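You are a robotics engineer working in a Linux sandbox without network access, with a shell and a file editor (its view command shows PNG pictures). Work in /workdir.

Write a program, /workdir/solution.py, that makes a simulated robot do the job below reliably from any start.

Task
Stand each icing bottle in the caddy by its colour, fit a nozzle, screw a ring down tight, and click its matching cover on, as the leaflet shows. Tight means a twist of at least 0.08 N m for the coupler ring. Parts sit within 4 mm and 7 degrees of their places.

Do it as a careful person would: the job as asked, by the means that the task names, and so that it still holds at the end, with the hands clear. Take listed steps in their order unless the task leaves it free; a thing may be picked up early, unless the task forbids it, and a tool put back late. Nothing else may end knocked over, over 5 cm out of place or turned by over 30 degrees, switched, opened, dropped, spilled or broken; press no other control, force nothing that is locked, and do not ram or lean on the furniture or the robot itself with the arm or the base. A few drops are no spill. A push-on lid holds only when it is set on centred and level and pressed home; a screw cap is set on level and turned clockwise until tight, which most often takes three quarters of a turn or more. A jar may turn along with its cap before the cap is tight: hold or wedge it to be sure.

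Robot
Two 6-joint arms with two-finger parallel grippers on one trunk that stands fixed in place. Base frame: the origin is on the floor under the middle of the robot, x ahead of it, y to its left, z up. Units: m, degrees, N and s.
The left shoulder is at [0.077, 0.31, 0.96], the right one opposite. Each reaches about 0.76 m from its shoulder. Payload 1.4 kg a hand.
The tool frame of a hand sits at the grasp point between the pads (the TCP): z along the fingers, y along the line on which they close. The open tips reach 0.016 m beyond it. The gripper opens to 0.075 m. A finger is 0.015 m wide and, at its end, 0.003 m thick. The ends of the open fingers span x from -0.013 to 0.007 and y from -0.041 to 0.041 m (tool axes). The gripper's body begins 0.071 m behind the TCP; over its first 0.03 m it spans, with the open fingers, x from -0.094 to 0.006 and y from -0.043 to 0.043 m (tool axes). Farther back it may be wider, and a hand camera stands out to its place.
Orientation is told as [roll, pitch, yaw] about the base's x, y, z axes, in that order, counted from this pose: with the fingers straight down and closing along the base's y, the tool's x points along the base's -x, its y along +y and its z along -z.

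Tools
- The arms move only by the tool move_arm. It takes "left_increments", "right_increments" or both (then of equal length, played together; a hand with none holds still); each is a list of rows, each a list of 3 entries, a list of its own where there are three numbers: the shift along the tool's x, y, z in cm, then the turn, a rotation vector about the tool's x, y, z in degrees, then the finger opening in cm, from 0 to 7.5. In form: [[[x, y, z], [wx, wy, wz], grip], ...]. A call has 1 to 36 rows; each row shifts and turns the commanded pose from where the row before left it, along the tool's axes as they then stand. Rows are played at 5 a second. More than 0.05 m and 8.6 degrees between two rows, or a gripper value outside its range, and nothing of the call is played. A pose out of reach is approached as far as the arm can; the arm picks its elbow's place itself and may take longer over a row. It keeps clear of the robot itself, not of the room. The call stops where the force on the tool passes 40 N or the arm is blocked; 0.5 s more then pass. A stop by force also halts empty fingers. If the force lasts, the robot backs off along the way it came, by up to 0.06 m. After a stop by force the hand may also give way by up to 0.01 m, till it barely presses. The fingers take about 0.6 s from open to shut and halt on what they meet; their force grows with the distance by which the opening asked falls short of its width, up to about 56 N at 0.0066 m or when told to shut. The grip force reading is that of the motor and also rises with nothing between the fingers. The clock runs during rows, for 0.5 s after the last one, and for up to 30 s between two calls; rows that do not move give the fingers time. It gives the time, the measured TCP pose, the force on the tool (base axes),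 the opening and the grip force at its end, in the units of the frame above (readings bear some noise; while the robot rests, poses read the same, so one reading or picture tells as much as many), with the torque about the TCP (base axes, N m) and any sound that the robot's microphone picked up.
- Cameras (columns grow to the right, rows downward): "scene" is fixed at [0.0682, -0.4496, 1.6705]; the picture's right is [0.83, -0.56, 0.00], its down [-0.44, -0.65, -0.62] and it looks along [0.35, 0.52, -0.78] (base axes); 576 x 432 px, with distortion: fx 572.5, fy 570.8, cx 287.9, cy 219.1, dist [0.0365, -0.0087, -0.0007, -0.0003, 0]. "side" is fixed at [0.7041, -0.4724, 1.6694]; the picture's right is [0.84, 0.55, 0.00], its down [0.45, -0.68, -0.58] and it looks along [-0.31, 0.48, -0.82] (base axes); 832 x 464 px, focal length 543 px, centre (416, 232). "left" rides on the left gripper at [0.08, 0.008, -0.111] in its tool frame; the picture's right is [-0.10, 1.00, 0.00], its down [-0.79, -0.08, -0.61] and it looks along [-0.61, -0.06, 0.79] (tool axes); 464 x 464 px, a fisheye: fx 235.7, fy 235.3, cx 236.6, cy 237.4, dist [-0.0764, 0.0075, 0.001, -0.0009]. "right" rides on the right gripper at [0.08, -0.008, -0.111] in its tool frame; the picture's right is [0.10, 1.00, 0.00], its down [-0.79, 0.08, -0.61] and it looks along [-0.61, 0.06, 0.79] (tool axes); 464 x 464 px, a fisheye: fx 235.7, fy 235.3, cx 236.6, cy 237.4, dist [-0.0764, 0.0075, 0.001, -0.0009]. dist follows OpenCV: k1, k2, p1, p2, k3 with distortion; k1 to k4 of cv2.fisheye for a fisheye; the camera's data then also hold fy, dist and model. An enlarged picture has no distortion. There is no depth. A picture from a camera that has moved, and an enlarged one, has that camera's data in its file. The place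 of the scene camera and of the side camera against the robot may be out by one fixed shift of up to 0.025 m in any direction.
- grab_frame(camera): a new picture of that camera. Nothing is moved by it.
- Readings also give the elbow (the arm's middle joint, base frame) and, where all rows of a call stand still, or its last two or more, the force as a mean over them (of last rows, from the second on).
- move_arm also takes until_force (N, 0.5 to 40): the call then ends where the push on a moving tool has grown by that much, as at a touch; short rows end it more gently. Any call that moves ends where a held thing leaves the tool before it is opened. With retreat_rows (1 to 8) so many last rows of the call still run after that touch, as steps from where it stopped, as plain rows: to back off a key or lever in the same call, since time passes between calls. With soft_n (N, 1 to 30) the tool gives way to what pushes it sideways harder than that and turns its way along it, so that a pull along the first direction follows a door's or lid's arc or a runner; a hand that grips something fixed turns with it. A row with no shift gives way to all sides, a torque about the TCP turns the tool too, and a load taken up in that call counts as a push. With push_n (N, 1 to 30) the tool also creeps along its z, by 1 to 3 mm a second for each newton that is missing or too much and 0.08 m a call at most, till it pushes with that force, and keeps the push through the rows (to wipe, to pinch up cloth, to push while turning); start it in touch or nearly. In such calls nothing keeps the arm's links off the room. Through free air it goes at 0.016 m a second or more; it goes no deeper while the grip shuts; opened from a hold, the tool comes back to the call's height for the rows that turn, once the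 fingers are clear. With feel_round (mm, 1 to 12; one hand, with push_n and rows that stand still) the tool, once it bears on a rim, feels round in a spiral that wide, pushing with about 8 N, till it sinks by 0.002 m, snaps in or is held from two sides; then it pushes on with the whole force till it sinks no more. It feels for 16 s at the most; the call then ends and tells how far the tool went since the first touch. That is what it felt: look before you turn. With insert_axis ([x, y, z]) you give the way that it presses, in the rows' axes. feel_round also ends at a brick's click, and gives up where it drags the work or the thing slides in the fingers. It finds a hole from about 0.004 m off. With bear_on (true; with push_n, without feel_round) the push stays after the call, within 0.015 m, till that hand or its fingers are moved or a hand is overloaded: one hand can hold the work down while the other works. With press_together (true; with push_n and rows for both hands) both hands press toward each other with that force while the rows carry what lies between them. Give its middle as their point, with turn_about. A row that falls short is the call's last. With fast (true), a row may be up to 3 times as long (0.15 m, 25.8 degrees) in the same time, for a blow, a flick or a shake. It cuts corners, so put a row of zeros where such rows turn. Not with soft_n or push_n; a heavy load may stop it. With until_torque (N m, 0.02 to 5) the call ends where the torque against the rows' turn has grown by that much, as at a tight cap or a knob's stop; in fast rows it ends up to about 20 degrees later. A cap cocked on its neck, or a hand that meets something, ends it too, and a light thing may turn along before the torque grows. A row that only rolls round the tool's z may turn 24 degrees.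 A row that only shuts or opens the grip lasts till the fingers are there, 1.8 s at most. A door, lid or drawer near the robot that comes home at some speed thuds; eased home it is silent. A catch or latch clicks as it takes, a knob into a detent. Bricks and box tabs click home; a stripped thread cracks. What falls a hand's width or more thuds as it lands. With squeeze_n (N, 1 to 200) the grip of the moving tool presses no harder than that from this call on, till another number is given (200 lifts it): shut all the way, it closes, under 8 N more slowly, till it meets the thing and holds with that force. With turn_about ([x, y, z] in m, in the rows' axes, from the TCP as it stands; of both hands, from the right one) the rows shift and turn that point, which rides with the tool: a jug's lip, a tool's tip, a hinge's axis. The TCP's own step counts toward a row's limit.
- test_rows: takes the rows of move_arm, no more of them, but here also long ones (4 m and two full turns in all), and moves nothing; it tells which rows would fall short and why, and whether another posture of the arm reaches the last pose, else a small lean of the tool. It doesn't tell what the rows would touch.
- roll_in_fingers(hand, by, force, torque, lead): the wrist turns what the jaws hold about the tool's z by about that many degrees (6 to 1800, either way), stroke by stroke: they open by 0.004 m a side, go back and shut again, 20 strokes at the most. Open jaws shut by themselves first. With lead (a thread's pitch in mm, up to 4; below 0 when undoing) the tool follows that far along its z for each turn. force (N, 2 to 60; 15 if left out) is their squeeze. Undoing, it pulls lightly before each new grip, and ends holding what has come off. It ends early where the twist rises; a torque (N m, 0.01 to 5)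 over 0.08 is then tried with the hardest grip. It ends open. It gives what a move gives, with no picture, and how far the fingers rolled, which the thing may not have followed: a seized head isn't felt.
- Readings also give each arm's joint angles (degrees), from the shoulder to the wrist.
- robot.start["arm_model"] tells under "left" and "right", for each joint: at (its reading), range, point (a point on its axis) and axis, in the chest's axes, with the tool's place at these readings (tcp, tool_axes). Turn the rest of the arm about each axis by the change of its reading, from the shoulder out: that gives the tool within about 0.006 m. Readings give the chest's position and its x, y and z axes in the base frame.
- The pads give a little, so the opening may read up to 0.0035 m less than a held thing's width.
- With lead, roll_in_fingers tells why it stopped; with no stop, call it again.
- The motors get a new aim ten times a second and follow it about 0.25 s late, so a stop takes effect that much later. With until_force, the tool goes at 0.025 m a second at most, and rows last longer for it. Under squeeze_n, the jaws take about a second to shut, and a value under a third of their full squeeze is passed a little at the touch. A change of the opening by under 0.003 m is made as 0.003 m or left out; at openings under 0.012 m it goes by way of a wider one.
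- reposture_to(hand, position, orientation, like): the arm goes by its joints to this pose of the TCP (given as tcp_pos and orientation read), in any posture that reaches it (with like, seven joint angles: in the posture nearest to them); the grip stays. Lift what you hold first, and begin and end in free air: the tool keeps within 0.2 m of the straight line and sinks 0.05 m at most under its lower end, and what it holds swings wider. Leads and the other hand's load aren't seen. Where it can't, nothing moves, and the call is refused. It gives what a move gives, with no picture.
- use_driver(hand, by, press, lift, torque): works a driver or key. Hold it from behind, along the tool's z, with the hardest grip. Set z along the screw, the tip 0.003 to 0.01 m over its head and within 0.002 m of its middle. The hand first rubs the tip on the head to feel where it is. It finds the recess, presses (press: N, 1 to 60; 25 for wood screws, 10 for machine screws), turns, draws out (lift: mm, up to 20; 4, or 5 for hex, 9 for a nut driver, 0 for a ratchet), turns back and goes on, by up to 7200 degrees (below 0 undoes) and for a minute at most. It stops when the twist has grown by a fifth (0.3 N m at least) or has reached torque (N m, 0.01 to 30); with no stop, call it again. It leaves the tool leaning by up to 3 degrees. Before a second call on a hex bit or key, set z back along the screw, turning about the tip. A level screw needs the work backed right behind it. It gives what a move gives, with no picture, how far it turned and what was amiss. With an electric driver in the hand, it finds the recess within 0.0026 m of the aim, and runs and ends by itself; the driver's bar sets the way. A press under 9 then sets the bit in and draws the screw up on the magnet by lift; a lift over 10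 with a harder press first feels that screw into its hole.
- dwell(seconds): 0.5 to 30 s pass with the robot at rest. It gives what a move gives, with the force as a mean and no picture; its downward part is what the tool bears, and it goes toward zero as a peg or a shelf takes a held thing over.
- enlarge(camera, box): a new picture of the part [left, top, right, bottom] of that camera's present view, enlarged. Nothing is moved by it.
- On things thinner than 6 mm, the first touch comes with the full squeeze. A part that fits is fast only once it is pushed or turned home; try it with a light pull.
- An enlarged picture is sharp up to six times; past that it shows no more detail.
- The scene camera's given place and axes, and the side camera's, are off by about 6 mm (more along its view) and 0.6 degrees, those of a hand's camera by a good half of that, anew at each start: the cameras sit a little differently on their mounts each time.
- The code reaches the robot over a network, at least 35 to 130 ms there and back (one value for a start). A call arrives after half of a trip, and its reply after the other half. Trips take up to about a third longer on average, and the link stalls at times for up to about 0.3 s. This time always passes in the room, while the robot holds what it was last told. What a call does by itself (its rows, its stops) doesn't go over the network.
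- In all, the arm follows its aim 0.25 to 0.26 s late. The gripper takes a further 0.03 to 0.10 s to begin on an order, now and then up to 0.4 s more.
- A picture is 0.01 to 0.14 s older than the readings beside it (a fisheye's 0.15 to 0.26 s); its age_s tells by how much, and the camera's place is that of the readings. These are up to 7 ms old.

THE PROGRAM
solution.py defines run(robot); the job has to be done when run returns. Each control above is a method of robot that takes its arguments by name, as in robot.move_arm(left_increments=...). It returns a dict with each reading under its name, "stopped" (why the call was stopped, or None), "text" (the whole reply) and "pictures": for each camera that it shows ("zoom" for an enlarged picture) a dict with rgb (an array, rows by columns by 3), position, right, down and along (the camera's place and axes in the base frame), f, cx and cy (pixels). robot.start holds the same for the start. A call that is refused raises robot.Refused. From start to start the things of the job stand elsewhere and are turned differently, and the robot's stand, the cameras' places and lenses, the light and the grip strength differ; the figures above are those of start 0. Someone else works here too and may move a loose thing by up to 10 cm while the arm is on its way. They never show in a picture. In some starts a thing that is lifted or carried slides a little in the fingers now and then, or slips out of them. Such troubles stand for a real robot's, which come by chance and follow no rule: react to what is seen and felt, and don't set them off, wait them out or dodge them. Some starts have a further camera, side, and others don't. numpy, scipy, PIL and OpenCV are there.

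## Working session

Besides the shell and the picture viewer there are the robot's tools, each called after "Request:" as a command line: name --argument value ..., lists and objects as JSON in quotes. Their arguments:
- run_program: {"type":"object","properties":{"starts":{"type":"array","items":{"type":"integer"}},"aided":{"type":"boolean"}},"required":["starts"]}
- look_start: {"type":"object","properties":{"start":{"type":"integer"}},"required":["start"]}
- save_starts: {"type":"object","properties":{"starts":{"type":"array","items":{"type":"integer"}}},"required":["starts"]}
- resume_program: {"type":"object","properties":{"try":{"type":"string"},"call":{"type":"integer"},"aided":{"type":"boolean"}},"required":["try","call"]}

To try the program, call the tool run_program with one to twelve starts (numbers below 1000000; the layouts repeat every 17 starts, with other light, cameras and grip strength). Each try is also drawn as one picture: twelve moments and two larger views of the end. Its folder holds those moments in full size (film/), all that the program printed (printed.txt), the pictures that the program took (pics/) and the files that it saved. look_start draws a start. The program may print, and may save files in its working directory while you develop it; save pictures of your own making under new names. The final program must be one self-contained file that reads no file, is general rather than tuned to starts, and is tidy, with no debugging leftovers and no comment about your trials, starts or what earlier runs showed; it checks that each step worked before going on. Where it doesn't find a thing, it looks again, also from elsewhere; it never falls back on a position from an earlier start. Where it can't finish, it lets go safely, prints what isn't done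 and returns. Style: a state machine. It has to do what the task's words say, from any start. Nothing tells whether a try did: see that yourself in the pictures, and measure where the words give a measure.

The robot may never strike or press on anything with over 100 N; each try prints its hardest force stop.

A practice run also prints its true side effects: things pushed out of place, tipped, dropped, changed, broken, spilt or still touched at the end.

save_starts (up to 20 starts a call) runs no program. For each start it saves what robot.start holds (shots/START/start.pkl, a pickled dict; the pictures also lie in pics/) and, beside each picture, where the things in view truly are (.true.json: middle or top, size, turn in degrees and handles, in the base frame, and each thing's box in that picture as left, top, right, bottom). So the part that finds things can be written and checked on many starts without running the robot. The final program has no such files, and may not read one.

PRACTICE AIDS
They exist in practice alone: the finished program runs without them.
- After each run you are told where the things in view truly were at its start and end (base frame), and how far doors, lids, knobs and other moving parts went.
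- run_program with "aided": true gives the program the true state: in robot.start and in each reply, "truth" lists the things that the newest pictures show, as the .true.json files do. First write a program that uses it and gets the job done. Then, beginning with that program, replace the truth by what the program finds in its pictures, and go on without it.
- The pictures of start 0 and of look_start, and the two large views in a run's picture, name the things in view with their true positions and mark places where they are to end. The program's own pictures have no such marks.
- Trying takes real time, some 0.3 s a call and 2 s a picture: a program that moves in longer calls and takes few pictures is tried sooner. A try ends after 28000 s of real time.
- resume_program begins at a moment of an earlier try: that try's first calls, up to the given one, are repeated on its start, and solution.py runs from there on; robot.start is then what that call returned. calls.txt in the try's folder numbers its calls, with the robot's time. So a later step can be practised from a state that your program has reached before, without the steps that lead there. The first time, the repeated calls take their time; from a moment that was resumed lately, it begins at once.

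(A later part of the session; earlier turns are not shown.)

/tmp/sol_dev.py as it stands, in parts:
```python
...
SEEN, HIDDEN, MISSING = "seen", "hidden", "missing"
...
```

Request:
run_program --starts '[403,404,405,407,408,409,410,411]' --aided true

```text
start 403: the program ran to its end; ended at 2339 s after 1686 calls; force stops 0; side effects: none; picture: runs/037_start403/film.png
truly, at the start (base frame, m): bottle caddy middle [0.436, 0.073, 0.754], turned -72.0 degrees; pink icing bottle middle [0.457, 0.421, 0.787], turned -57.0 degrees; piping nozzle middle [0.325, -0.128, 0.76], turned -93.0 degrees; yellow icing bottle middle [0.431, 0.257, 0.787], turned -110.0 degrees; piping nozzle middle [0.376, -0.13, 0.76], turned -93.0 degrees; green icing bottle middle [0.305, 0.181, 0.787], turned -124.0 degrees; piping nozzle middle [0.427, -0.133, 0.76], turned -93.0 degrees; blue icing bottle middle [0.546, 0.353, 0.787], turned -88.0 degrees; piping nozzle middle [0.478, -0.136, 0.76], turned -93.0 degrees; coupler ring middle [0.323, -0.178, 0.752], turned -93.0 degrees; pink nozzle cover middle [0.422, -0.233, 0.754], turned -93.0 degrees; coupler ring middle [0.374, -0.18, 0.752], turned -93.0 degrees; yellow nozzle cover middle [0.32, -0.228, 0.754], turned -93.0 degrees; coupler ring middle [0.425, -0.183, 0.752], turned -93.0 degrees; green nozzle cover middle [0.473, -0.236, 0.754], turned -93.0 degrees; coupler ring middle [0.476, -0.186, 0.752], turned -93.0 degrees
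truly, at the end (base frame, m): bottle caddy middle [0.435, 0.075, 0.754], turned -73.0 degrees; pink icing bottle middle [0.404, 0.169, 0.795], turned -147.0 degrees; piping nozzle middle [0.464, -0.021, 0.848], turned -120.0 degrees; yellow icing bottle middle [0.425, 0.106, 0.795], turned 173.0 degrees; piping nozzle middle [0.443, 0.044, 0.848], turned -128.0 degrees; green icing bottle middle [0.444, 0.044, 0.795], turned 79.0 degrees; piping nozzle middle [0.426, 0.106, 0.848], turned -119.0 degrees; blue icing bottle middle [0.464, -0.021, 0.795], turned -121.0 degrees; piping nozzle middle [0.404, 0.169, 0.848], turned -121.0 degrees; coupler ring middle [0.464, -0.021, 0.83], turned 58.0 degrees; pink nozzle cover middle [0.404, 0.169, 0.863], turned -51.0 degrees; coupler ring middle [0.444, 0.044, 0.83], turned 57.0 degrees; yellow nozzle cover middle [0.426, 0.106, 0.863], turned -56.0 degrees; coupler ring middle [0.425, 0.106, 0.83], turned 62.0 degrees; green nozzle cover middle [0.443, 0.044, 0.863], turned -62.0 degrees; coupler ring middle [0.404, 0.169, 0.83], turned 79.0 degrees
All four bottles are fitted.

start 404: the program ran to its end; ended at 1984 s after 1494 calls; force stops 0; side effects: none; picture: runs/037_start404/film.png
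truly, at the start (base frame, m): bottle caddy middle [0.401, -0.05, 0.754], turned -79.0 degrees; pink icing bottle middle [0.318, 0.202, 0.787], turned -137.0 degrees; piping nozzle middle [0.33, -0.274, 0.76], turned -94.0 degrees; yellow icing bottle middle [0.43, 0.133, 0.787], turned -124.0 degrees; piping nozzle middle [0.381, -0.278, 0.76], turned -94.0 degrees; green icing bottle middle [0.288, 0.135, 0.787], turned -162.0 degrees; piping nozzle middle [0.432, -0.282, 0.76], turned -94.0 degrees; blue icing bottle middle [0.432, 0.292, 0.787], turned 21.0 degrees; piping nozzle middle [0.483, -0.286, 0.76], turned -94.0 degrees; coupler ring middle [0.327, -0.324, 0.752], turned -94.0 degrees; pink nozzle cover middle [0.425, -0.382, 0.754], turned -94.0 degrees; coupler ring middle [0.377, -0.328, 0.752], turned -94.0 degrees; yellow nozzle cover middle [0.323, -0.374, 0.754], turned -94.0 degrees; coupler ring middle [0.428, -0.332, 0.752], turned -94.0 degrees; green nozzle cover middle [0.475, -0.385, 0.754], turned -94.0 degrees; coupler ring middle [0.479, -0.335, 0.752], turned -94.0 degrees
truly, at the end (base frame, m): bottle caddy middle [0.4, -0.049, 0.754], turned -80.0 degrees; pink icing bottle middle [0.382, 0.049, 0.795], turned 157.0 degrees; piping nozzle middle [0.416, -0.148, 0.848], turned -135.0 degrees; yellow icing bottle middle [0.393, -0.016, 0.795], turned 171.0 degrees; piping nozzle middle [0.404, -0.081, 0.848], turned -123.0 degrees; green icing bottle middle [0.404, -0.081, 0.795], turned 122.0 degrees; piping nozzle middle [0.393, -0.016, 0.848], turned -101.0 degrees; blue icing bottle middle [0.417, -0.148, 0.795], turned -80.0 degrees; piping nozzle middle [0.382, 0.05, 0.848], turned -95.0 degrees; coupler ring middle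 [0.417, -0.148, 0.83], turned 59.0 degrees; pink nozzle cover middle [0.382, 0.05, 0.863], turned -31.0 degrees; coupler ring middle [0.404, -0.081, 0.83], turned 64.0 degrees; yellow nozzle cover middle [0.393, -0.016, 0.863], turned -36.0 degrees; coupler ring middle [0.393, -0.016, 0.83], turned 86.0 degrees; green nozzle cover middle [0.404, -0.081, 0.863], turned -47.0 degrees; coupler ring middle [0.382, 0.049, 0.83], turned 91.0 degrees
All four bottles are fitted.

start 405: the program ran to its end; ended at 2013 s after 886 calls; force stops 0; side effects: ib bottle was dropped, not set down; ib bottle was dropped, not set down; ib bottle was dropped, not set down; ib bottle was dropped, not set down; picture: runs/037_start405/film.png
truly, at the start (base frame, m): bottle caddy middle [0.495, 0.028, 0.754], turned -83.0 degrees; pink icing bottle middle [0.409, 0.343, 0.787], turned 18.0 degrees; piping nozzle middle [0.309, -0.223, 0.76], turned -88.0 degrees; yellow icing bottle middle [0.473, 0.324, 0.787], turned 83.0 degrees; piping nozzle middle [0.36, -0.222, 0.76], turned -88.0 degrees; green icing bottle middle [0.308, 0.18, 0.787], turned 178.0 degrees; piping nozzle middle [0.411, -0.22, 0.76], turned -88.0 degrees; blue icing bottle middle [0.626, 0.321, 0.787], turned -163.0 degrees; piping nozzle middle [0.462, -0.219, 0.76], turned -88.0 degrees; coupler ring middle [0.31, -0.273, 0.752], turned -88.0 degrees; pink nozzle cover middle [0.413, -0.32, 0.754], turned -88.0 degrees; coupler ring middle [0.361, -0.272, 0.752], turned -88.0 degrees; yellow nozzle cover middle [0.311, -0.323, 0.754], turned -88.0 degrees; coupler ring middle [0.412, -0.27, 0.752], turned -88.0 degrees; green nozzle cover middle [0.464, -0.319, 0.754], turned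 -88.0 degrees; coupler ring middle [0.463, -0.269, 0.752], turned -88.0 degrees
truly, at the end (base frame, m): bottle caddy middle [0.495, 0.028, 0.754], turned -83.0 degrees; pink icing bottle middle [0.482, 0.127, 0.795], turned -27.0 degrees; piping nozzle middle [0.309, -0.223, 0.76], turned -88.0 degrees; yellow icing bottle middle [0.492, 0.061, 0.795], turned 51.0 degrees; piping nozzle middle [0.36, -0.222, 0.76], turned -88.0 degrees; green icing bottle middle [0.5, -0.003, 0.795], turned -139.0 degrees; piping nozzle middle [0.411, -0.22, 0.76], turned -88.0 degrees; blue icing bottle middle [0.696, 0.331, 0.759], turned -82.0 degrees; piping nozzle middle [0.462, -0.219, 0.76], turned -88.0 degrees; coupler ring middle [0.31, -0.273, 0.752], turned -88.0 degrees; pink nozzle cover middle [0.413, -0.32, 0.754], turned -88.0 degrees; coupler ring middle [0.361, -0.272, 0.752], turned -88.0 degrees; yellow nozzle cover middle [0.311, -0.323, 0.754], turned -88.0 degrees; coupler ring middle [0.412, -0.27, 0.752], turned -88.0 degrees; green nozzle cover middle [0.464, -0.319, 0.754], turned -88.0 degrees; coupler ring middle [0.463, -0.269, 0.752], turned -88.0 degrees

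start 407: the program ran to its end; ended at 2302 s after 1646 calls; force stops 0; side effects: none; picture: runs/037_start407/film.png
truly, at the start (base frame, m): bottle caddy middle [0.392, 0.05, 0.754], turned 62.0 degrees; pink icing bottle middle [0.321, 0.37, 0.787], turned 145.0 degrees; piping nozzle middle [0.284, -0.141, 0.76], turned -105.0 degrees; yellow icing bottle middle [0.43, 0.325, 0.787], turned -174.0 degrees; piping nozzle middle [0.334, -0.154, 0.76], turned -105.0 degrees; green icing bottle middle [0.384, 0.247, 0.787], turned -101.0 degrees; piping nozzle middle [0.383, -0.167, 0.76], turned -105.0 degrees; blue icing bottle middle [0.553, 0.338, 0.787], turned 108.0 degrees; piping nozzle middle [0.433, -0.18, 0.76], turned -105.0 degrees; coupler ring middle [0.272, -0.19, 0.752], turned -105.0 degrees; pink nozzle cover middle [0.358, -0.264, 0.754], turned -105.0 degrees; coupler ring middle [0.321, -0.202, 0.752], turned -105.0 degrees; yellow nozzle cover middle [0.259, -0.238, 0.754], turned -105.0 degrees; coupler ring middle [0.371, -0.215, 0.752], turned -105.0 degrees; green nozzle cover middle [0.407, -0.276, 0.754], turned -105.0 degrees; coupler ring middle [0.42, -0.228, 0.752], turned -105.0 degrees
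truly, at the end (base frame, m): bottle caddy middle [0.392, 0.051, 0.754], turned 62.0 degrees; pink icing bottle middle [0.347, -0.036, 0.795], turned -23.0 degrees; piping nozzle middle [0.347, -0.036, 0.848], turned -141.0 degrees; yellow icing bottle middle [0.377, 0.023, 0.795], turned 96.0 degrees; piping nozzle middle [0.377, 0.022, 0.848], turned -130.0 degrees; green icing bottle middle [0.406, 0.08, 0.795], turned -169.0 degrees; piping nozzle middle [0.406, 0.08, 0.848], turned -122.0 degrees; blue icing bottle middle [0.438, 0.139, 0.795], turned 32.0 degrees; piping nozzle middle [0.438, 0.139, 0.848], turned -118.0 degrees; coupler ring middle [0.347, -0.036, 0.83], turned 39.0 degrees; pink nozzle cover middle [0.347, -0.036, 0.863], turned -68.0 degrees; coupler ring middle [0.377, 0.023, 0.83], turned 56.0 degrees; yellow nozzle cover middle [0.377, 0.022, 0.863], turned -76.0 degrees; coupler ring middle [0.406, 0.08, 0.83], turned 63.0 degrees; green nozzle cover middle [0.406, 0.08, 0.863], turned -59.0 degrees; coupler ring middle [0.438, 0.139, 0.83], turned 66.0 degrees
All four bottles are fitted.

start 408: the program ran to its end; ended at 2479 s after 1805 calls; force stops 0; side effects: ib bottle was dropped, not set down; ib bottle was dropped, not set down; ib bottle was dropped, not set down; ib bottle was dropped, not set down; picture: runs/037_start408/film.png
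truly, at the start (base frame, m): bottle caddy middle [0.505, 0.102, 0.754], turned 66.0 degrees; pink icing bottle middle [0.522, 0.415, 0.787], turned 156.0 degrees; piping nozzle middle [0.419, -0.138, 0.76], turned -91.0 degrees; yellow icing bottle middle [0.505, 0.334, 0.787], turned 104.0 degrees; piping nozzle middle [0.47, -0.138, 0.76], turned -91.0 degrees; green icing bottle middle [0.417, 0.399, 0.787], turned -15.0 degrees; piping nozzle middle [0.521, -0.139, 0.76], turned -91.0 degrees; blue icing bottle middle [0.554, 0.484, 0.787], turned -73.0 degrees; piping nozzle middle [0.572, -0.14, 0.76], turned -91.0 degrees; coupler ring middle [0.418, -0.188, 0.752], turned -91.0 degrees; pink nozzle cover middle [0.52, -0.239, 0.754], turned -91.0 degrees; coupler ring middle [0.469, -0.188, 0.752], turned -91.0 degrees; yellow nozzle cover middle [0.418, -0.238, 0.754], turned -91.0 degrees; coupler ring middle [0.52, -0.189, 0.752], turned -91.0 degrees; green nozzle cover middle [0.571, -0.24, 0.754], turned -91.0 degrees; coupler ring middle [0.571, -0.19, 0.752], turned -91.0 degrees
truly, at the end (base frame, m): bottle caddy middle [0.504, 0.104, 0.754], turned 66.0 degrees; pink icing bottle middle [0.463, 0.013, 0.795], turned -69.0 degrees; piping nozzle middle [0.463, 0.012, 0.848], turned -124.0 degrees; yellow icing bottle middle [0.49, 0.076, 0.795], turned 19.0 degrees; piping nozzle middle [0.49, 0.076, 0.848], turned -122.0 degrees; green icing bottle middle [0.516, 0.134, 0.795], turned -99.0 degrees; piping nozzle middle [0.547, 0.195, 0.848], turned -108.0 degrees; blue icing bottle middle [0.546, 0.195, 0.795], turned -167.0 degrees; piping nozzle middle [0.516, 0.134, 0.848], turned -132.0 degrees; coupler ring middle [0.463, 0.013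, 0.83], turned 59.0 degrees; pink nozzle cover middle [0.463, 0.012, 0.863], turned -62.0 degrees; coupler ring middle [0.546, 0.195, 0.83], turned 58.0 degrees; yellow nozzle cover middle [0.49, 0.076, 0.863], turned -60.0 degrees; coupler ring middle [0.49, 0.076, 0.83], turned 72.0 degrees; green nozzle cover middle [0.516, 0.134, 0.863], turned -63.0 degrees; coupler ring middle [0.516, 0.134, 0.83], turned 101.0 degrees
All four bottles are fitted.

start 409: the program ran to its end; ended at 2475 s after 1714 calls; force stops 0; side effects: none; picture: runs/037_start409/film.png
truly, at the start (base frame, m): bottle caddy middle [0.421, 0.087, 0.754], turned -91.0 degrees; pink icing bottle middle [0.246, 0.415, 0.787], turned 135.0 degrees; piping nozzle middle [0.27, -0.102, 0.76], turned -102.0 degrees; yellow icing bottle middle [0.312, 0.24, 0.787], turned 68.0 degrees; piping nozzle middle [0.32, -0.113, 0.76], turned -102.0 degrees; green icing bottle middle [0.209, 0.348, 0.787], turned 68.0 degrees; piping nozzle middle [0.37, -0.123, 0.76], turned -102.0 degrees; blue icing bottle middle [0.379, 0.396, 0.787], turned -51.0 degrees; piping nozzle middle [0.42, -0.134, 0.76], turned -102.0 degrees; coupler ring middle [0.26, -0.151, 0.752], turned -102.0 degrees; pink nozzle cover middle [0.349, -0.221, 0.754], turned -102.0 degrees; coupler ring middle [0.309, -0.161, 0.752], turned -102.0 degrees; yellow nozzle cover middle [0.249, -0.199, 0.754], turned -102.0 degrees; coupler ring middle [0.359, -0.172, 0.752], turned -102.0 degrees; green nozzle cover middle [0.398, -0.232, 0.754], turned -102.0 degrees; coupler ring middle [0.409, -0.183, 0.752], turned -102.0 degrees
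truly, at the end (base frame, m): bottle caddy middle [0.42, 0.09, 0.754], turned -91.0 degrees; pink icing bottle middle [0.422, 0.188, 0.795], turned -90.0 degrees; piping nozzle middle [0.419, -0.008, 0.848], turned -132.0 degrees; yellow icing bottle middle [0.42, 0.124, 0.795], turned -1.0 degrees; piping nozzle middle [0.419, 0.058, 0.848], turned -127.0 degrees; green icing bottle middle [0.419, 0.058, 0.795], turned -34.0 degrees; piping nozzle middle [0.42, 0.124, 0.848], turned -128.0 degrees; blue icing bottle middle [0.419, -0.008, 0.795], turned -158.0 degrees; piping nozzle middle [0.422, 0.188, 0.848], turned -120.0 degrees; coupler ring middle [0.419, -0.008, 0.83], turned 53.0 degrees; pink nozzle cover middle [0.422, 0.188, 0.863], turned -59.0 degrees; coupler ring middle [0.419, 0.058, 0.83], turned 48.0 degrees; yellow nozzle cover middle [0.42, 0.124, 0.863], turned -59.0 degrees; coupler ring middle [0.42, 0.124, 0.83], turned 53.0 degrees; green nozzle cover middle [0.419, 0.058, 0.863], turned -50.0 degrees; coupler ring middle [0.422, 0.188, 0.83], turned 71.0 degrees
All four bottles are fitted.

start 410: the program ran to its end; ended at 2277 s after 1693 calls; force stops 0; side effects: none; picture: runs/037_start410/film.png
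truly, at the start (base frame, m): bottle caddy middle [0.542, 0.113, 0.754], turned -85.0 degrees; pink icing bottle middle [0.356, 0.444, 0.787], turned 150.0 degrees; piping nozzle middle [0.462, -0.129, 0.76], turned -72.0 degrees; yellow icing bottle middle [0.449, 0.282, 0.787], turned -168.0 degrees; piping nozzle middle [0.511, -0.114, 0.76], turned -72.0 degrees; green icing bottle middle [0.405, 0.204, 0.787], turned 80.0 degrees; piping nozzle middle [0.559, -0.098, 0.76], turned -72.0 degrees; blue icing bottle middle [0.453, 0.412, 0.787], turned 97.0 degrees; piping nozzle middle [0.608, -0.082, 0.76], turned -72.0 degrees; coupler ring middle [0.477, -0.177, 0.752], turned -72.0 degrees; pink nozzle cover middle [0.59, -0.193, 0.754], turned -72.0 degrees; coupler ring middle [0.526, -0.161, 0.752], turned -72.0 degrees; yellow nozzle cover middle [0.493, -0.224, 0.754], turned -72.0 degrees; coupler ring middle [0.575, -0.146, 0.752], turned -72.0 degrees; green nozzle cover middle [0.638, -0.178, 0.754], turned -72.0 degrees; coupler ring middle [0.623, -0.13, 0.752], turned -72.0 degrees
truly, at the end (base frame, m): bottle caddy middle [0.544, 0.113, 0.754], turned -84.0 degrees; pink icing bottle middle [0.533, 0.212, 0.795], turned 57.0 degrees; piping nozzle middle [0.553, 0.013, 0.848], turned -82.0 degrees; yellow icing bottle middle [0.54, 0.145, 0.795], turned 135.0 degrees; piping nozzle middle [0.547, 0.081, 0.848], turned -95.0 degrees; green icing bottle middle [0.547, 0.08, 0.795], turned 25.0 degrees; piping nozzle middle [0.54, 0.145, 0.848], turned -87.0 degrees; blue icing bottle middle [0.552, 0.013, 0.795], turned 13.0 degrees; piping nozzle middle [0.533, 0.212, 0.848], turned -120.0 degrees; coupler ring middle [0.552, 0.013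, 0.83], turned 96.0 degrees; pink nozzle cover middle [0.533, 0.212, 0.863], turned -5.0 degrees; coupler ring middle [0.533, 0.212, 0.83], turned 108.0 degrees; yellow nozzle cover middle [0.54, 0.145, 0.863], turned -5.0 degrees; coupler ring middle [0.547, 0.08, 0.83], turned 84.0 degrees; green nozzle cover middle [0.547, 0.081, 0.863], turned -44.0 degrees; coupler ring middle [0.54, 0.145, 0.83], turned 120.0 degrees
All four bottles are fitted.

start 411: the program ran to its end; ended at 2566 s after 1820 calls; force stops 0; side effects: none; picture: runs/037_start411/film.png
truly, at the start (base frame, m): bottle caddy middle [0.482, 0.063, 0.754], turned -75.0 degrees; pink icing bottle middle [0.329, 0.368, 0.787], turned -178.0 degrees; piping nozzle middle [0.372, -0.165, 0.76], turned -97.0 degrees; yellow icing bottle middle [0.378, 0.251, 0.787], turned -86.0 degrees; piping nozzle middle [0.423, -0.172, 0.76], turned -97.0 degrees; green icing bottle middle [0.392, 0.382, 0.787], turned 115.0 degrees; piping nozzle middle [0.473, -0.178, 0.76], turned -97.0 degrees; blue icing bottle middle [0.47, 0.249, 0.787], turned 79.0 degrees; piping nozzle middle [0.524, -0.185, 0.76], turned -97.0 degrees; coupler ring middle [0.366, -0.215, 0.752], turned -97.0 degrees; pink nozzle cover middle [0.461, -0.278, 0.754], turned -97.0 degrees; coupler ring middle [0.416, -0.221, 0.752], turned -97.0 degrees; yellow nozzle cover middle [0.359, -0.265, 0.754], turned -97.0 degrees; coupler ring middle [0.467, -0.228, 0.752], turned -97.0 degrees; green nozzle cover middle [0.511, -0.284, 0.754], turned -97.0 degrees; coupler ring middle [0.518, -0.235, 0.752], turned -97.0 degrees
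truly, at the end (base frame, m): bottle caddy middle [0.483, 0.064, 0.754], turned -75.0 degrees; pink icing bottle middle [0.457, 0.16, 0.795], turned 78.0 degrees; piping nozzle middle [0.507, -0.031, 0.848], turned -141.0 degrees; yellow icing bottle middle [0.475, 0.096, 0.795], turned -150.0 degrees; piping nozzle middle [0.491, 0.032, 0.848], turned -126.0 degrees; green icing bottle middle [0.49, 0.031, 0.795], turned 22.0 degrees; piping nozzle middle [0.475, 0.096, 0.848], turned -117.0 degrees; blue icing bottle middle [0.507, -0.031, 0.795], turned 79.0 degrees; piping nozzle middle [0.457, 0.16, 0.848], turned -105.0 degrees; coupler ring middle [0.49, 0.031, 0.83], turned 58.0 degrees; pink nozzle cover middle [0.457, 0.16, 0.863], turned -52.0 degrees; coupler ring middle [0.507, -0.031, 0.83], turned 57.0 degrees; yellow nozzle cover middle [0.475, 0.096, 0.863], turned -62.0 degrees; coupler ring middle [0.475, 0.096, 0.83], turned 69.0 degrees; green nozzle cover middle [0.491, 0.032, 0.863], turned -63.0 degrees; coupler ring middle [0.457, 0.16, 0.83], turned 76.0 degrees
All four bottles are fitted.
```

```bash
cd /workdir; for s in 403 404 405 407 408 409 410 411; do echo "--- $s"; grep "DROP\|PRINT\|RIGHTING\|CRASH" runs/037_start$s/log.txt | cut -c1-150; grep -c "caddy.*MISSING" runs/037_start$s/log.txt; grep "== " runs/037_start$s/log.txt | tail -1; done
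```

```text
--- 403
DROP pink bottle 4 14
PRINT carry: the pink bottle is not between the fingers
PRINT inspect: the pink bottle is not seen where it was set down
DROP yellow bottle 4 10
PRINT carry: the yellow bottle is not between the fingers
PRINT inspect: the yellow bottle is not seen where it was set down
DROP green bottle 7 13
PRINT carry: the green bottle is not between the fingers
PRINT inspect: the green bottle is not seen where it was set down
RIGHTING at [296.6, 136.6, 759.0] hd 174.0 2s ('left', 'pinch', 50.0, 53.0, 'roll', 0.0, 'tilt', -90.2, 1.78, 'lean', -90.0)
RIGHTING at [341.8, 413.6, 758.0] hd -89.4 0s ('left', 'pinch', 50.0, 53.0, 'roll', 0.0, 'tilt', -51.2, 1.47, 'lean', -0.0)
DROP blue bottle 8 18
PRINT carry: the blue bottle is not between the fingers
PRINT inspect: the blue bottle is not seen where it was set down
RIGHTING at [460.7, 236.8, 758.6] hd -178.6 0s ('left', 'pinch', 50.0, 53.0, 'roll', 0.0, 'tilt', -90.4, 1.06, 'lean', -90.0)
RIGHTING at [373.2, 373.4, 758.4] hd -98.6 0s ('left', 'pinch', 50.0, 53.0, 'roll', 0.0, 'tilt', -50.6, 1.47, 'lean', -0.0)
PRINT All four bottles are fitted.
0
== finish real3665 None   
--- 404
DROP pink bottle 4 10
PRINT carry: the pink bottle is not between the fingers
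PRINT inspect: the pink bottle is not seen where it was set down
DROP yellow bottle 4 10
PRINT carry: the yellow bottle is not between the fingers
PRINT inspect: the yellow bottle is not seen where it was set down
DROP green bottle 8 15
PRINT carry: the green bottle is not between the fingers
PRINT inspect: the green bottle is not seen where it was set down
DROP blue bottle 12 20
PRINT carry: the blue bottle is not between the fingers
PRINT inspect: the blue bottle is not seen where it was set down
PRINT All four bottles are fitted.
0
== finish real3176 None   
--- 405
DROP pink bottle 8 12
PRINT lower: the pink bottle is not between the fingers
PRINT inspect: the pink bottle is not seen where it was set down
RIGHTING at [548.4, 173.0, 760.4] hd -18.5 1s ('left', 'pinch', 50.0, 53.0, 'roll', 0.0, 'tilt', 100.3, 1.18, 'lean', 90.0)
RIGHTING at [342.1, 75.1, 759.1] hd -111.7 0s ('right', 'pinch', 50.0, 53.0, 'roll', 0.0, 'tilt', -49.9, 1.88, 'lean', -0.0)
DROP yellow bottle 5 14
PRINT carry: the yellow bottle is not between the fingers
PRINT inspect: the yellow bottle is not seen where it was set down
DROP green bottle 4 14
PRINT carry: the green bottle is not between the fingers
PRINT inspect: the green bottle is not seen where it was set down
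RIGHTING at [285.1, 147.4, 762.7] hd 175.6 0s ('left', 'pinch', 50.0, 53.0, 'roll', 0.0, 'tilt', -90.2, 1.78, 'lean', -90.0)
RIGHTING at [348.7, 65.3, 759.6] hd -133.3 1s ('left', 'pinch', 50.0, 53.0, 'roll', 0.0, 'tilt', -49.3, 1.14, 'lean', -0.0)
DROP blue bottle 4 18
PRINT carry: the blue bottle is not between the fingers
PRINT inspect: the blue bottle is not seen where it was set down
RIGHTING at [709.1, 323.5, 757.7] hd 6.7 2s None
RIGHTING at [709.4, 323.8, 757.8] hd 7.4 1s None
RIGHTING at [709.2, 324.0, 758.1] hd 7.8 1s None
RIGHTING at [709.1, 324.0, 758.1] hd 7.8 1s None
RIGHTING at [709.1, 324.0, 758.1] hd 7.8 2s None
PRINT choose: there is no way to bring a bottle to its place
RIGHTING at [709.0, 322.2, 757.8] hd 7.7 1s None
RIGHTING at [709.0, 322.2, 757.8] hd 7.7 1s None
PRINT choose: there is no way to bring a bottle to its place
RIGHTING at [709.7, 322.0, 758.1] hd 7.3 1s None
RIGHTING at [709.7, 322.0, 758.1] hd 7.3 1s None
PRINT choose: there is no way to bring a bottle to its place
PRINT fetch: the blue bottle is not where it was
0
== search real2874 None   
--- 407
DROP blue bottle 4 12
PRINT carry: the blue bottle is not between the fingers
PRINT inspect: the blue bottle is not seen where it was set down
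DROP green bottle 5 10
PRINT carry: the green bottle is not between the fingers
PRINT inspect: the green bottle is not seen where it was set down
DROP yellow bottle 6 16
PRINT carry: the yellow bottle is not between the fingers
PRINT inspect: the yellow bottle is not seen where it was set down
DROP pink bottle 13 20
PRINT carry: the pink bottle is not between the fingers
PRINT inspect: the pink bottle is not seen where it was set down
RIGHTING at [421.4, 156.0, 788.6] hd 161.7 0s ('left', 'pinch', 50.0, 53.0, 'roll', 0.0, 'tilt', -59.7, 1.44, 'lean', -12.0)
PRINT fetch: the pink bottle is not where it was
RIGHTING at [455.6, 148.1, 789.0] hd -18.3 3s ('left', 'pinch', 50.0, 53.0, 'roll', 0.0, 'tilt', 87.7, 1.97, 'lean', 96.0)
RIGHTING at [305.1, 115.3, 759.6] hd -108.9 1s ('right', 'pinch', 50.0, 53.0, 'roll', 0.0, 'tilt', -45.4, 1.91, 'lean', -0.0)
PRINT fetch: the pink bottle is not where it was
RIGHTING at [326.3, 193.8, 759.3] hd -103.4 1s ('right', 'pinch', 50.0, 53.0, 'roll', 0.0, 'tilt', -45.7, 1.88, 'lean', -0.0)
PRINT All four bottles are fitted.
0
== finish real3680 None   
--- 408
DROP blue bottle 10 15
PRINT carry: the blue bottle is not between the fingers
PRINT inspect: the blue bottle is not seen where it was set down
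RIGHTING at [518.2, 373.1, 758.9] hd 150.0 1s ('left', 'pinch', 79.0, 31.0, 'roll', -16.0, 'tilt', -60.0, 0.69, 'lean', -12.0)
DROP green bottle 6 14
PRINT carry: the green bottle is not between the fingers
PRINT inspect: the green bottle is not seen where it was set down
DROP yellow bottle 5 15
PRINT carry: the yellow bottle is not between the fingers
PRINT inspect: the yellow bottle is not seen where it was set down
DROP pink bottle 8 19
PRINT carry: the pink bottle is not between the fingers
PRINT inspect: the pink bottle is not seen where it was set down
RIGHTING at [531.0, 485.7, 758.4] hd 41.0 1s ('left', 'pinch', 50.0, 53.0, 'roll', 0.0, 'tilt', 102.8, 1.81, 'lean', 90.0)
RIGHTING at [356.0, 426.7, 759.4] hd 95.0 0s ('left', 'pinch', 50.0, 53.0, 'roll', 0.0, 'tilt', 49.6, 1.22, 'lean', 0.0)
PRINT fetch: the green cover is not where it was
PRINT All four bottles are fitted.
0
== finish real3929 None   
--- 409
DROP pink bottle 4 15
PRINT carry: the pink bottle is not between the fingers
PRINT inspect: the pink bottle is not seen where it was set down
RIGHTING at [313.4, 440.1, 760.4] hd 17.6 0s ('left', 'pinch', 50.0, 53.0, 'roll', 0.0, 'tilt', 88.3, 1.85, 'lean', 90.0)
RIGHTING at [300.6, 77.6, 759.7] hd -115.2 0s ('right', 'pinch', 50.0, 53.0, 'roll', 0.0, 'tilt', -45.3, 1.94, 'lean', -0.0)
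DROP yellow bottle 3 11
PRINT carry: the yellow bottle is not between the fingers
PRINT inspect: the yellow bottle is not seen where it was set down
DROP green bottle 6 19
PRINT carry: the green bottle is not between the fingers
PRINT inspect: the green bottle is not seen where it was set down
DROP blue bottle 5 20
PRINT carry: the blue bottle is not between the fingers
PRINT inspect: the blue bottle is not seen where it was set down
PRINT fetch: the pink bottle is not where it was
PRINT fetch: the planned grasp no longer suits the green bottle
PRINT carry: the planned way no longer suits the green cover's place
PRINT All four bottles are fitted.
0
== finish real3980 None   
--- 410
DROP pink bottle 10 15
PRINT carry: the pink bottle is not between the fingers
PRINT inspect: the pink bottle is not seen where it was set down
DROP yellow bottle 3 10
PRINT carry: the yellow bottle is not between the fingers
PRINT inspect: the yellow bottle is not seen where it was set down
DROP green bottle 6 12
PRINT carry: the green bottle is not between the fingers
PRINT inspect: the green bottle is not seen where it was set down
DROP blue bottle 7 18
PRINT carry: the blue bottle is not between the fingers
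PRINT inspect: the blue bottle is not seen where it was set down
PRINT lower: the nozzle is held up 8 mm over its place
PRINT All four bottles are fitted.
0
== finish real3751 None   
--- 411
DROP pink bottle 6 14
PRINT carry: the pink bottle is not between the fingers
PRINT inspect: the pink bottle is not seen where it was set down
RIGHTING at [437.8, 351.8, 759.9] hd 4.2 0s ('left', 'pinch', 50.0, 53.0, 'roll', 0.0, 'tilt', 88.9, 1.96, 'lean', 90.0)
RIGHTING at [358.8, 38.6, 759.4] hd -114.9 0s ('right', 'pinch', 50.0, 53.0, 'roll', 0.0, 'tilt', -45.6, 1.87, 'lean', -0.0)
DROP yellow bottle 4 12
PRINT carry: the yellow bottle is not between the fingers
PRINT inspect: the yellow bottle is not seen where it was set down
DROP green bottle 7 18
PRINT carry: the green bottle is not between the fingers
PRINT inspect: the green bottle is not seen where it was set down
DROP blue bottle 7 14
PRINT carry: the blue bottle is not between the fingers
PRINT inspect: the blue bottle is not seen where it was set down
RIGHTING at [532.7, 216.5, 759.9] hd 52.9 1s ('left', 'pinch', 50.0, 53.0, 'roll', 0.0, 'tilt', 88.9, 1.41, 'lean', 90.0)
RIGHTING at [292.5, 73.8, 759.1] hd -97.4 1s ('right', 'pinch', 50.0, 53.0, 'roll', 0.0, 'tilt', -49.9, 1.81, 'lean', -6.0)
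PRINT fetch: the ring is not where it was
PRINT carry: the planned way no longer suits the blue cover's place
PRINT carry: the planned way no longer suits the blue cover's place
PRINT All four bottles are fitted.
0
== finish real4105 None   
```

```bash
cd /workdir && for s in 403 404 405 407 408 409 410 411; do echo "--- $s"; grep -B3 -A1 "DROP" runs/037_start$s/log.txt | grep "^#\|bottle\*" | sed -e 's/ F .*//' -e 's/ q.*own/ own/' -e 's/ lean.*//' | tr '\n' '|' | cut -c1-520; echo; done; tail -22 runs/037_start405/log.txt | cut -c1-180; cat runs/037_start405/printed.txt | tail -3
```

```text
--- 403
   seel#37 pink bottle* own [14.1, -0.0, 60.5]|#38 t60.3 l n15  [405.9, 174.6, 914.1]|   seel#73 yellow bottle* own [13.5, 0.0, 58.9]|#74 t112.0 l n11  [426.3, 110.4, 912.2]|   seer#110 green bottle* own [10.5, 0.1, 56.2]|#111 t173.0 r n14  [445.4, 46.8, 914.5]|#241 t364.2 l n4  [541.1, 362.9, 804.6]|   seel#243 blue bottle* own [11.9, -0.1, 58.3]|#244 t370.2 l n19  [465.6, -12.8, 908.0]|

--- 404
#48 t86.3 r n10  [249.7, -458.6, 959.8]|#49 t89.2 l n11  [379.2, 43.6, 912.0]|#82 t132.3 l n4  [427.3, 128.8, 809.4]|   seel#84 yellow bottle* own [13.4, 0.2, 60.2]|#85 t137.2 l n11  [391.1, -23.3, 911.9]|#120 t190.3 r n4  [283.6, 132.4, 808.4]|   seer#122 green bottle* own [11.8, 0.2, 59.1]|#123 t195.3 r n16  [398.3, -86.7, 910.8]|#157 t246.7 l n4  [429.7, 290.2, 809.8]|   seel#159 blue bottle* own [21.5, 0.0, 57.7]|#160 t252.8 l n21  [413.0, -150.0, 914.2]|

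--- 405
#35 t59.5 l n4  [422.0, 337.4, 809.0]|   seel#37 pink bottle* own [13.4, 0.0, 59.2]|#38 t64.0 l n13  [492.5, 121.1, 912.2]|#188 t335.3 l n4  [485.8, 320.2, 808.4]|   seel#190 yellow bottle* own [14.6, 0.1, 60.2]|#191 t340.2 l n15  [498.2, 55.6, 912.6]|#224 t386.3 l n4  [318.2, 175.8, 810.5]|   seel#226 green bottle* own [21.0, 0.3, 57.4]|#227 t391.5 l n15  [508.8, -10.9, 914.8]|#352 t576.6 l n4  [638.9, 315.1, 806.2]|   seel#354 blue bottle* own [25.7, 0.2, 53.5]|#355 t582.4 l n19  [512.5, -78.7, 912.4]|

--- 407
#35 t58.8 l n4  [549.1, 340.6, 808.6]|   seel#37 blue bottle* own [13.2, 0.1, 60.7]|#38 t63.1 l n13  [435.7, 140.9, 912.8]|   seel#73 green bottle* own [13.9, 0.1, 59.9]|#74 t114.2 l n11  [407.0, 82.3, 914.0]|#115 t166.8 r n10  [249.8, -460.6, 960.1]|#116 t170.8 l n17  [377.6, 22.2, 912.0]|   seel#151 pink bottle* own [7.1, -0.1, 61.7]|#152 t221.7 l n21  [344.4, -35.0, 910.9]|

--- 408
   seel#48 blue bottle* own [10.8, 0.0, 58.3]|#49 t70.1 l n16  [541.9, 189.2, 910.1]|   seel#160 green bottle* own [14.1, 0.3, 60.1]|#161 t290.1 l n15  [515.5, 128.6, 913.6]|#196 t336.8 l n16  [493.5, 69.3, 913.5]|#228 t381.3 l n4  [523.6, 416.2, 808.8]|   seel#230 pink bottle* own [15.1, -0.2, 58.9]|#231 t387.9 l n20  [465.4, 9.5, 909.9]|

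--- 409
#42 t65.9 l n16  [421.6, 191.9, 911.4]|#214 t438.0 l n4  [311.9, 243.6, 810.7]|   seel#216 yellow bottle* own [6.7, 0.0, 61.3]|#217 t442.4 l n12  [424.0, 125.4, 913.1]|#249 t489.1 l n4  [207.0, 349.7, 809.2]|   seel#251 green bottle* own [-1.8, -0.1, 61.5]|#252 t495.2 l n20  [423.6, 61.0, 912.3]|#296 t587.8 l n4  [375.1, 397.1, 810.2]|   seel#298 blue bottle* own [12.1, 0.1, 59.7]|#299 t594.0 l n21  [423.8, -6.6, 911.4]|

--- 410
   seel#53 pink bottle* own [12.5, -0.1, 59.5]|#54 t81.0 l n16  [527.1, 205.6, 911.8]|#90 t132.1 l n11  [534.4, 138.5, 914.9]|   seel#125 green bottle* own [14.1, 0.2, 59.6]|#126 t188.9 l n13  [537.9, 73.4, 913.6]|   seel#160 blue bottle* own [20.6, 0.2, 57.8]|#161 t243.4 l n19  [541.7, 7.7, 912.3]|

--- 411
   seel#37 pink bottle* own [13.6, -0.1, 59.8]|#38 t61.4 l n15  [458.7, 162.5, 912.1]|   seel#171 yellow bottle* own [13.9, 0.0, 59.7]|#172 t265.2 l n13  [475.1, 97.1, 914.1]|#204 t313.1 l n4  [393.2, 386.3, 809.7]|   seel#206 green bottle* own [14.0, 0.1, 59.4]|#207 t319.2 l n19  [490.3, 35.9, 912.1]|   seel#250 blue bottle* own [20.5, -0.1, 57.1]|#251 t404.4 l n15  [508.9, -31.7, 915.3]|

   seel#862 caddy q0.91 sh0.64 n0 d [-1.0, -1.1, 0.1] 0.2 own [503.1, 23.1, 739.7] lean 0.7 ERR[8, -5, 0] 
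   seel#862 pink bottle q0.93 sh0.69 n0 d [-0.2, 0.2, 0.2] 0.7 own [-99.0, -0.3, 8.7] lean 0.4 ERR[10, -5, 1] 
   seel#862 yellow bottle q0.84/0.82 sh0.63 n0 d [0.3, -0.5, -0.5] 0.2 own [-32.2, 1.6, 8.9] lean 0.4 ERR[9, -5, 1] 
   seel#862 green bottle q0.67/0.64 sh0.52 n0 d [-0.7, 2.1, 1.5] 0.5 own [34.8, 2.1, 9.0] lean 2.3 ERR[8, -6, 1] 
#863 t1956.6 l n11  [347.9, 283.6, 921.4] F [4.0, -0.6, 0.9] T [-0.03, 0.0, -0.01] o 74.9 0.1   lag [3.3, 1.1, -0.8]
   seel#865 caddy q0.85 sh0.20 n0 d [-0.6, 2.4, 0.3] 0.2 own [503.1, 23.2, 739.7] lean 0.7 ERR[8, -5, 0] 
   seel#865 pink bottle q0.70/0.68 sh0.71 n0 d [6.9, -2.0, -7.5] 0.3 own [-99.0, -0.3, 8.7] lean 0.4 ERR[10, -5, 1] 
#866 t1965.1 l n9  [527.2, 247.4, 923.3] F [-7.9, 2.3, -1.0] T [-0.04, -0.02, 0.02] o 74.9 0.0   lag [0.0, -0.8, 1.3]
   seel#868 pink bottle q0.94 sh0.22 n0 d [-0.1, -0.6, -0.9] 0.0 own [-99.0, -0.3, 8.7] lean 0.4 ERR[10, -5, 1] 
#869 t1973.3 l n9  [519.5, 287.1, 919.3] F [3.2, -1.4, 0.3] T [0.03, 0.06, 0.05] o 74.9 0.0   lag [-0.2, 2.0, -2.5]
   seel#871 caddy q0.95 sh0.34 n0 d [0.6, 0.2, 0.1] 0.3 own [503.1, 23.1, 739.7] lean 0.7 ERR[8, -5, 0] 
   seel#871 pink bottle q0.84/0.86 sh0.69 n0 d [-0.5, 0.9, 0.8] 0.1 own [-99.0, -0.3, 8.7] lean 0.4 ERR[10, -5, 1] 
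   seel#871 yellow bottle q0.65/0.68 sh0.52 n0 d [0.4, -1.4, -1.0] 0.3 own [-32.2, 1.6, 8.9] lean 0.4 ERR[9, -5, 1] 
   seel#871 green bottle q0.76/0.76 sh0.49 n0 d [-0.9, 1.5, 1.0] 0.6 own [34.7, 2.1, 9.0] lean 2.2 ERR[8, -6, 1] 
#872 t1983.0 l n13  [473.1, 354.5, 923.1] F [-4.3, -0.4, -2.2] T [0.02, -0.03, -0.03] o 74.9 0.2   lag [1.2, 0.4, 0.9]
#875 t1991.1 l n9  [513.2, 368.0, 922.0] F [-5.8, -1.3, -1.1] T [-0.01, 0.05, 0.04] o 74.9 0.0   lag [-1.9, 0.7, -0.0]
   seel#877 pink bottle q0.71 sh0.21 n0 d [0.1, 1.2, 0.5] 0.1 own [-99.0, -0.3, 8.7] lean 0.4 ERR[10, -5, 1] 
#878 t1998.3 l n5  [492.1, 463.0, 923.0] F [-3.9, -1.6, -1.8] T [0.02, -0.01, 0.05] o 74.9 0.1   lag [1.7, 1.0, 0.9]
#881 t2005.0 l n3  [507.9, 399.9, 919.9] F [-2.4, -1.2, -0.8] T [0.03, -0.07, 0.0] o 74.9 0.1   lag [-0.9, -0.9, -2.0]
#884 t2012.0 l n5  [486.3, 478.7, 922.6] F [4.0, 2.0, 1.4] T [0.01, 0.07, -0.03] o 74.9 0.0   lag [2.6, -0.1, 0.6]
== choose real2874 None   
== search real2874 None   
```

```bash
cd /workdir && cat dev/cov2.py | head -50; grep -n "RIGHTING at \[709.1, 323.5" -B4 runs/037_start405/log.txt | cut -c1-160; ls runs/037_start405/ck | tr '\n' ' '; grep -n "the blue bottle is not where" -B14 runs/037_start405/log.txt | cut -c1-200
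```

```text
# coverage of lying-bottle places by grasp families
from rp import *
import time,collections
DEG,MM,UP=S.DEG,S.MM,S.UP
B=S.BOTTLE
def teleport(arm,pose):
    q=arm.posture(pose);arm.q=q;arm.read=arm.command=arm.readings_for([pose])[0]
def line_ok(arm,a,b):
    return min(arm.margin(a.nudged(a.twist_to(b)*s)) for s in np.linspace(0,1,6)[1:])
def go(w,arm,goal):
    r=S.Planner(w).route(arm,goal);m=min(line_ok(arm,a,b) for a,b in zip([arm.pose]+r,r+[goal]));teleport(arm,goal);return m/DEG
def skin(pose): return pose.apply(np.vstack([S.Edges.circle(UP*z,r,S.ANY,.006).points for r,z in B.outline]+[S.Edges.circle(UP*z*MM,.019,S.ANY,.006).points for z in (16,32,48)]))
def lying(m,h): 
    P=S.Pose(np.r_[0,0,.74],S.rot(h*UP))@B.leaning(np.pi/2);return P.shifted((np.r_[m,0]-P.apply(UP*.04))*[1,1,0])
def free(w,P): 
    k=skin(P);return all(t.shape.distance(t.pose.local(k)).min()>0.0002 for t in w.known())
def sample(w,job,part,rng):
    a=part.pose.p[:2];b=job.seat_site(B,part.colour).foot.p[:2];part.anchor=None
    while True:
        m=a+rng.uniform(0.1,1)*(b-a)+rng.normal(0,.05,2);h=rng.uniform(0,2*np.pi)
        if free(w,lying(m,h)): break
    d=rng.exponential(.06);s=rng.choice([-1,1])
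    for _ in range(int(d/.002)):
        st=s*.002*S.flat(h+np.pi/2)[:2]
        for dh in (0,.03,-.03,.06,-.06):
            if free(w,lying(m+st,h+dh)): m=m+st;h+=dh;break
        else: break
    return lying(m,h)
def table_ok(tool,opening):
    pts,room=S.hand_points(opening);return tool.apply(pts)[:,2].min()>.74+1.5*MM
def family(pl,w,pose,rolls,pinches,opening,tilts,wary=True):
    hand=S.hand_points(opening);site=S.Site(B,pose);axis=pose.axis
    for roll in rolls:
      for pinch in pinches:
        for arm in w.arms:
            if arm.range(pose.p)>.72: continue
            for side in (1,-1):
                yaw=S.heading(side*axis)
                if abs(S.wrap(yaw-arm.bearing(pose.p)))>135*DEG: continue
                for tilt in tilts:
                    R=S.rot(roll*axis)@S.attitude(yaw,-side*tilt)
                    tool=S.hand_at(pose.apply(UP*pinch),R)
                    if not table_ok(tool,opening): continue
                    body=tool.apply(hand[0]);room=hand[1]
                    if wary and not w.bare(body[(room>.01)&(body[:,2]-room<.79)]).all(): continue
                    if pl.rate(arm,site,[tool,tool.shifted(.022*UP),tool@S.Pose([0,0,-.06])],hand): return arm.side[0],round(roll/DEG),round(pinch/MM),round(tilt/DEG)
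if __name__=='__main__':
  rng=np.random.default_rng(int(sys.argv[1]));stat=collections.Counter()
  for run in sys.argv[2:]:
    d=sorted(glob.glob(f'/workdir/runs/02[67]_start{run}'))[-1];fs=sorted(glob.glob(d+'/ck/*_choose.ck'))
562-   seel#388 yellow bottle q0.97 sh1.00 n0 d [0.6, 0.0, 0.5] 0.6 own [496.6, 285.8, 740.7] lean 0.1 ERR[11, -4, 1] 
563-   seel#388 green bottle q0.88/0.88 sh1.00 n0 d [0.5, -0.0, 0.5] 0.2 own [357.6, 243.8, 741.2] lean 0.0 ERR[11, -3, 1] 
564-   seel#388 blue bottle q0.80 sh1.00 n0 d [0.2, 0.3, -0.8] 2.0 own [662.5, 318.0, 758.9] lean 91.5 ERR[13, -8, 22] 
565-== choose real1102 None   
566:RIGHTING at [709.1, 323.5, 757.7] hd 6.7 2s None
0011_choose.ck 0011_search.ck 0015_choose.ck 0041_lower.ck 0042_recover.ck 0053_recover.ck 0054_choose.ck 0054_search.ck 0070_choose.ck 0114_choose.ck 0114_search.ck 0120_choose.ck 0165_choose.ck 0165_search.ck 0168_choose.ck 0191_recover.ck 0200_recover.ck 0201_choose.ck 0201_search.ck 0205_choose.ck 0227_recover.ck 0235_recover.ck 0236_choose.ck 0236_search.ck 0244_choose.ck 0288_choose.ck 0288_search.ck 0291_choose.ck 0330_choose.ck 0330_search.ck 0333_choose.ck 0355_recover.ck 0364_recover.ck 0365_choose.ck 0365_search.ck 0388_choose.ck 0419_lower.ck 0443_choose.ck 0475_lower.ck 0501_choose.ck 0533_lower.ck 0560_choose.ck 0560_recover.ck 0562_choose.ck 0562_search.ck 0566_choose.ck 0566_recover.ck 0567_choose.ck 0567_search.ck 0570_choose.ck 0570_recover.ck 0571_choose.ck 0571_search.ck 0626_choose.ck 0629_recover.ck 0630_choose.ck 0630_search.ck 0768_choose.ck 0768_search.ck 0886_choose.ck 0886_search.ck 929-   seel#622 caddy q0.88 sh0.61 n0 d [0.4, 1.3, -0.2] 0.1 own [502.9, 22.4, 739.7] lean 0.6 ERR[8, -6, 0] 
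930-   seel#622 pink bottle q0.60/0.62 sh0.69 n0 d [-1.9, 1.5, 2.0] 0.0 own [-99.5, 0.1, 8.5] lean 0.3 ERR[10, -6, 0] 
931-   seel#622 yellow bottle q0.77/0.79 sh0.68 n0 d [0.2, -0.5, -0.3] 0.1 own [-32.7, 1.5, 8.5] lean 0.5 ERR[9, -6, 0] 
932-   seel#622 green bottle q0.78/0.81 sh0.64 n0 d [1.4, -0.6, -0.9] 0.9 own [33.1, 2.6, 9.0] lean 1.3 ERR[8, -7, 1] 
933-#623 t1121.9 l n10  [251.0, 460.3, 959.5] F [3.4, 2.8, 2.4] T [0.0, -0.06, 0.05] o 74.9 0.1   lag [0.9, 0.2, -0.5]
934-#624 t1124.3 r n9  [412.0, -369.3, 922.2] F [-3.1, 0.1, 0.1] T [0.01, 0.07, 0.04] o 74.6 0.1   lag [-2.9, 1.1, 0.3]
935-   seer#626 caddy q0.85/0.85 sh0.38 n0 d [0.1, 0.8, -0.8] 0.1 own [502.9, 22.4, 739.7] lean 0.6 ERR[8, -6, 0] 
936-   seer#626 green bottle q0.77/0.70 sh0.58 n0 d [1.2, 2.1, -1.2] 0.2 own [33.1, 2.6, 9.0] lean 1.3 ERR[8, -7, 1] 
937-   seer#626 blue bottle q0.60 sh0.93 n0 d [0.8, 0.1, -1.2] 0.4 own [338.2, -336.9, 744.0] lean 0.0  
938-== choose real1714 None   
939-== fetch real1715 ('bottle', 'blue') blue bottle ('right', 'tilt', 16.0, 'yaw', 52.5, 2.39) 
940-#627 t1139.9 r n10  [328.5, -352.3, 911.1] F [0.4, -0.3, -1.0] T [-0.05, -0.04, -0.05] o 53.6 0.0   lag [0.5, -2.2, -0.8]
941-   seer#629 caddy q0.87 sh0.35 n0 d [0.9, 1.7, -0.9] 0.4 own [502.9, 22.5, 739.7] lean 0.6 ERR[8, -6, 0] 
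942-   seer#629 blue bottle q0.24/0.32 sh0.94 n0 d [-0.4, -4.0, 3.9] 0.7 own [338.2, -337.0, 744.0] lean 0.0  MISSING
943:PRINT fetch: the blue bottle is not where it was
```

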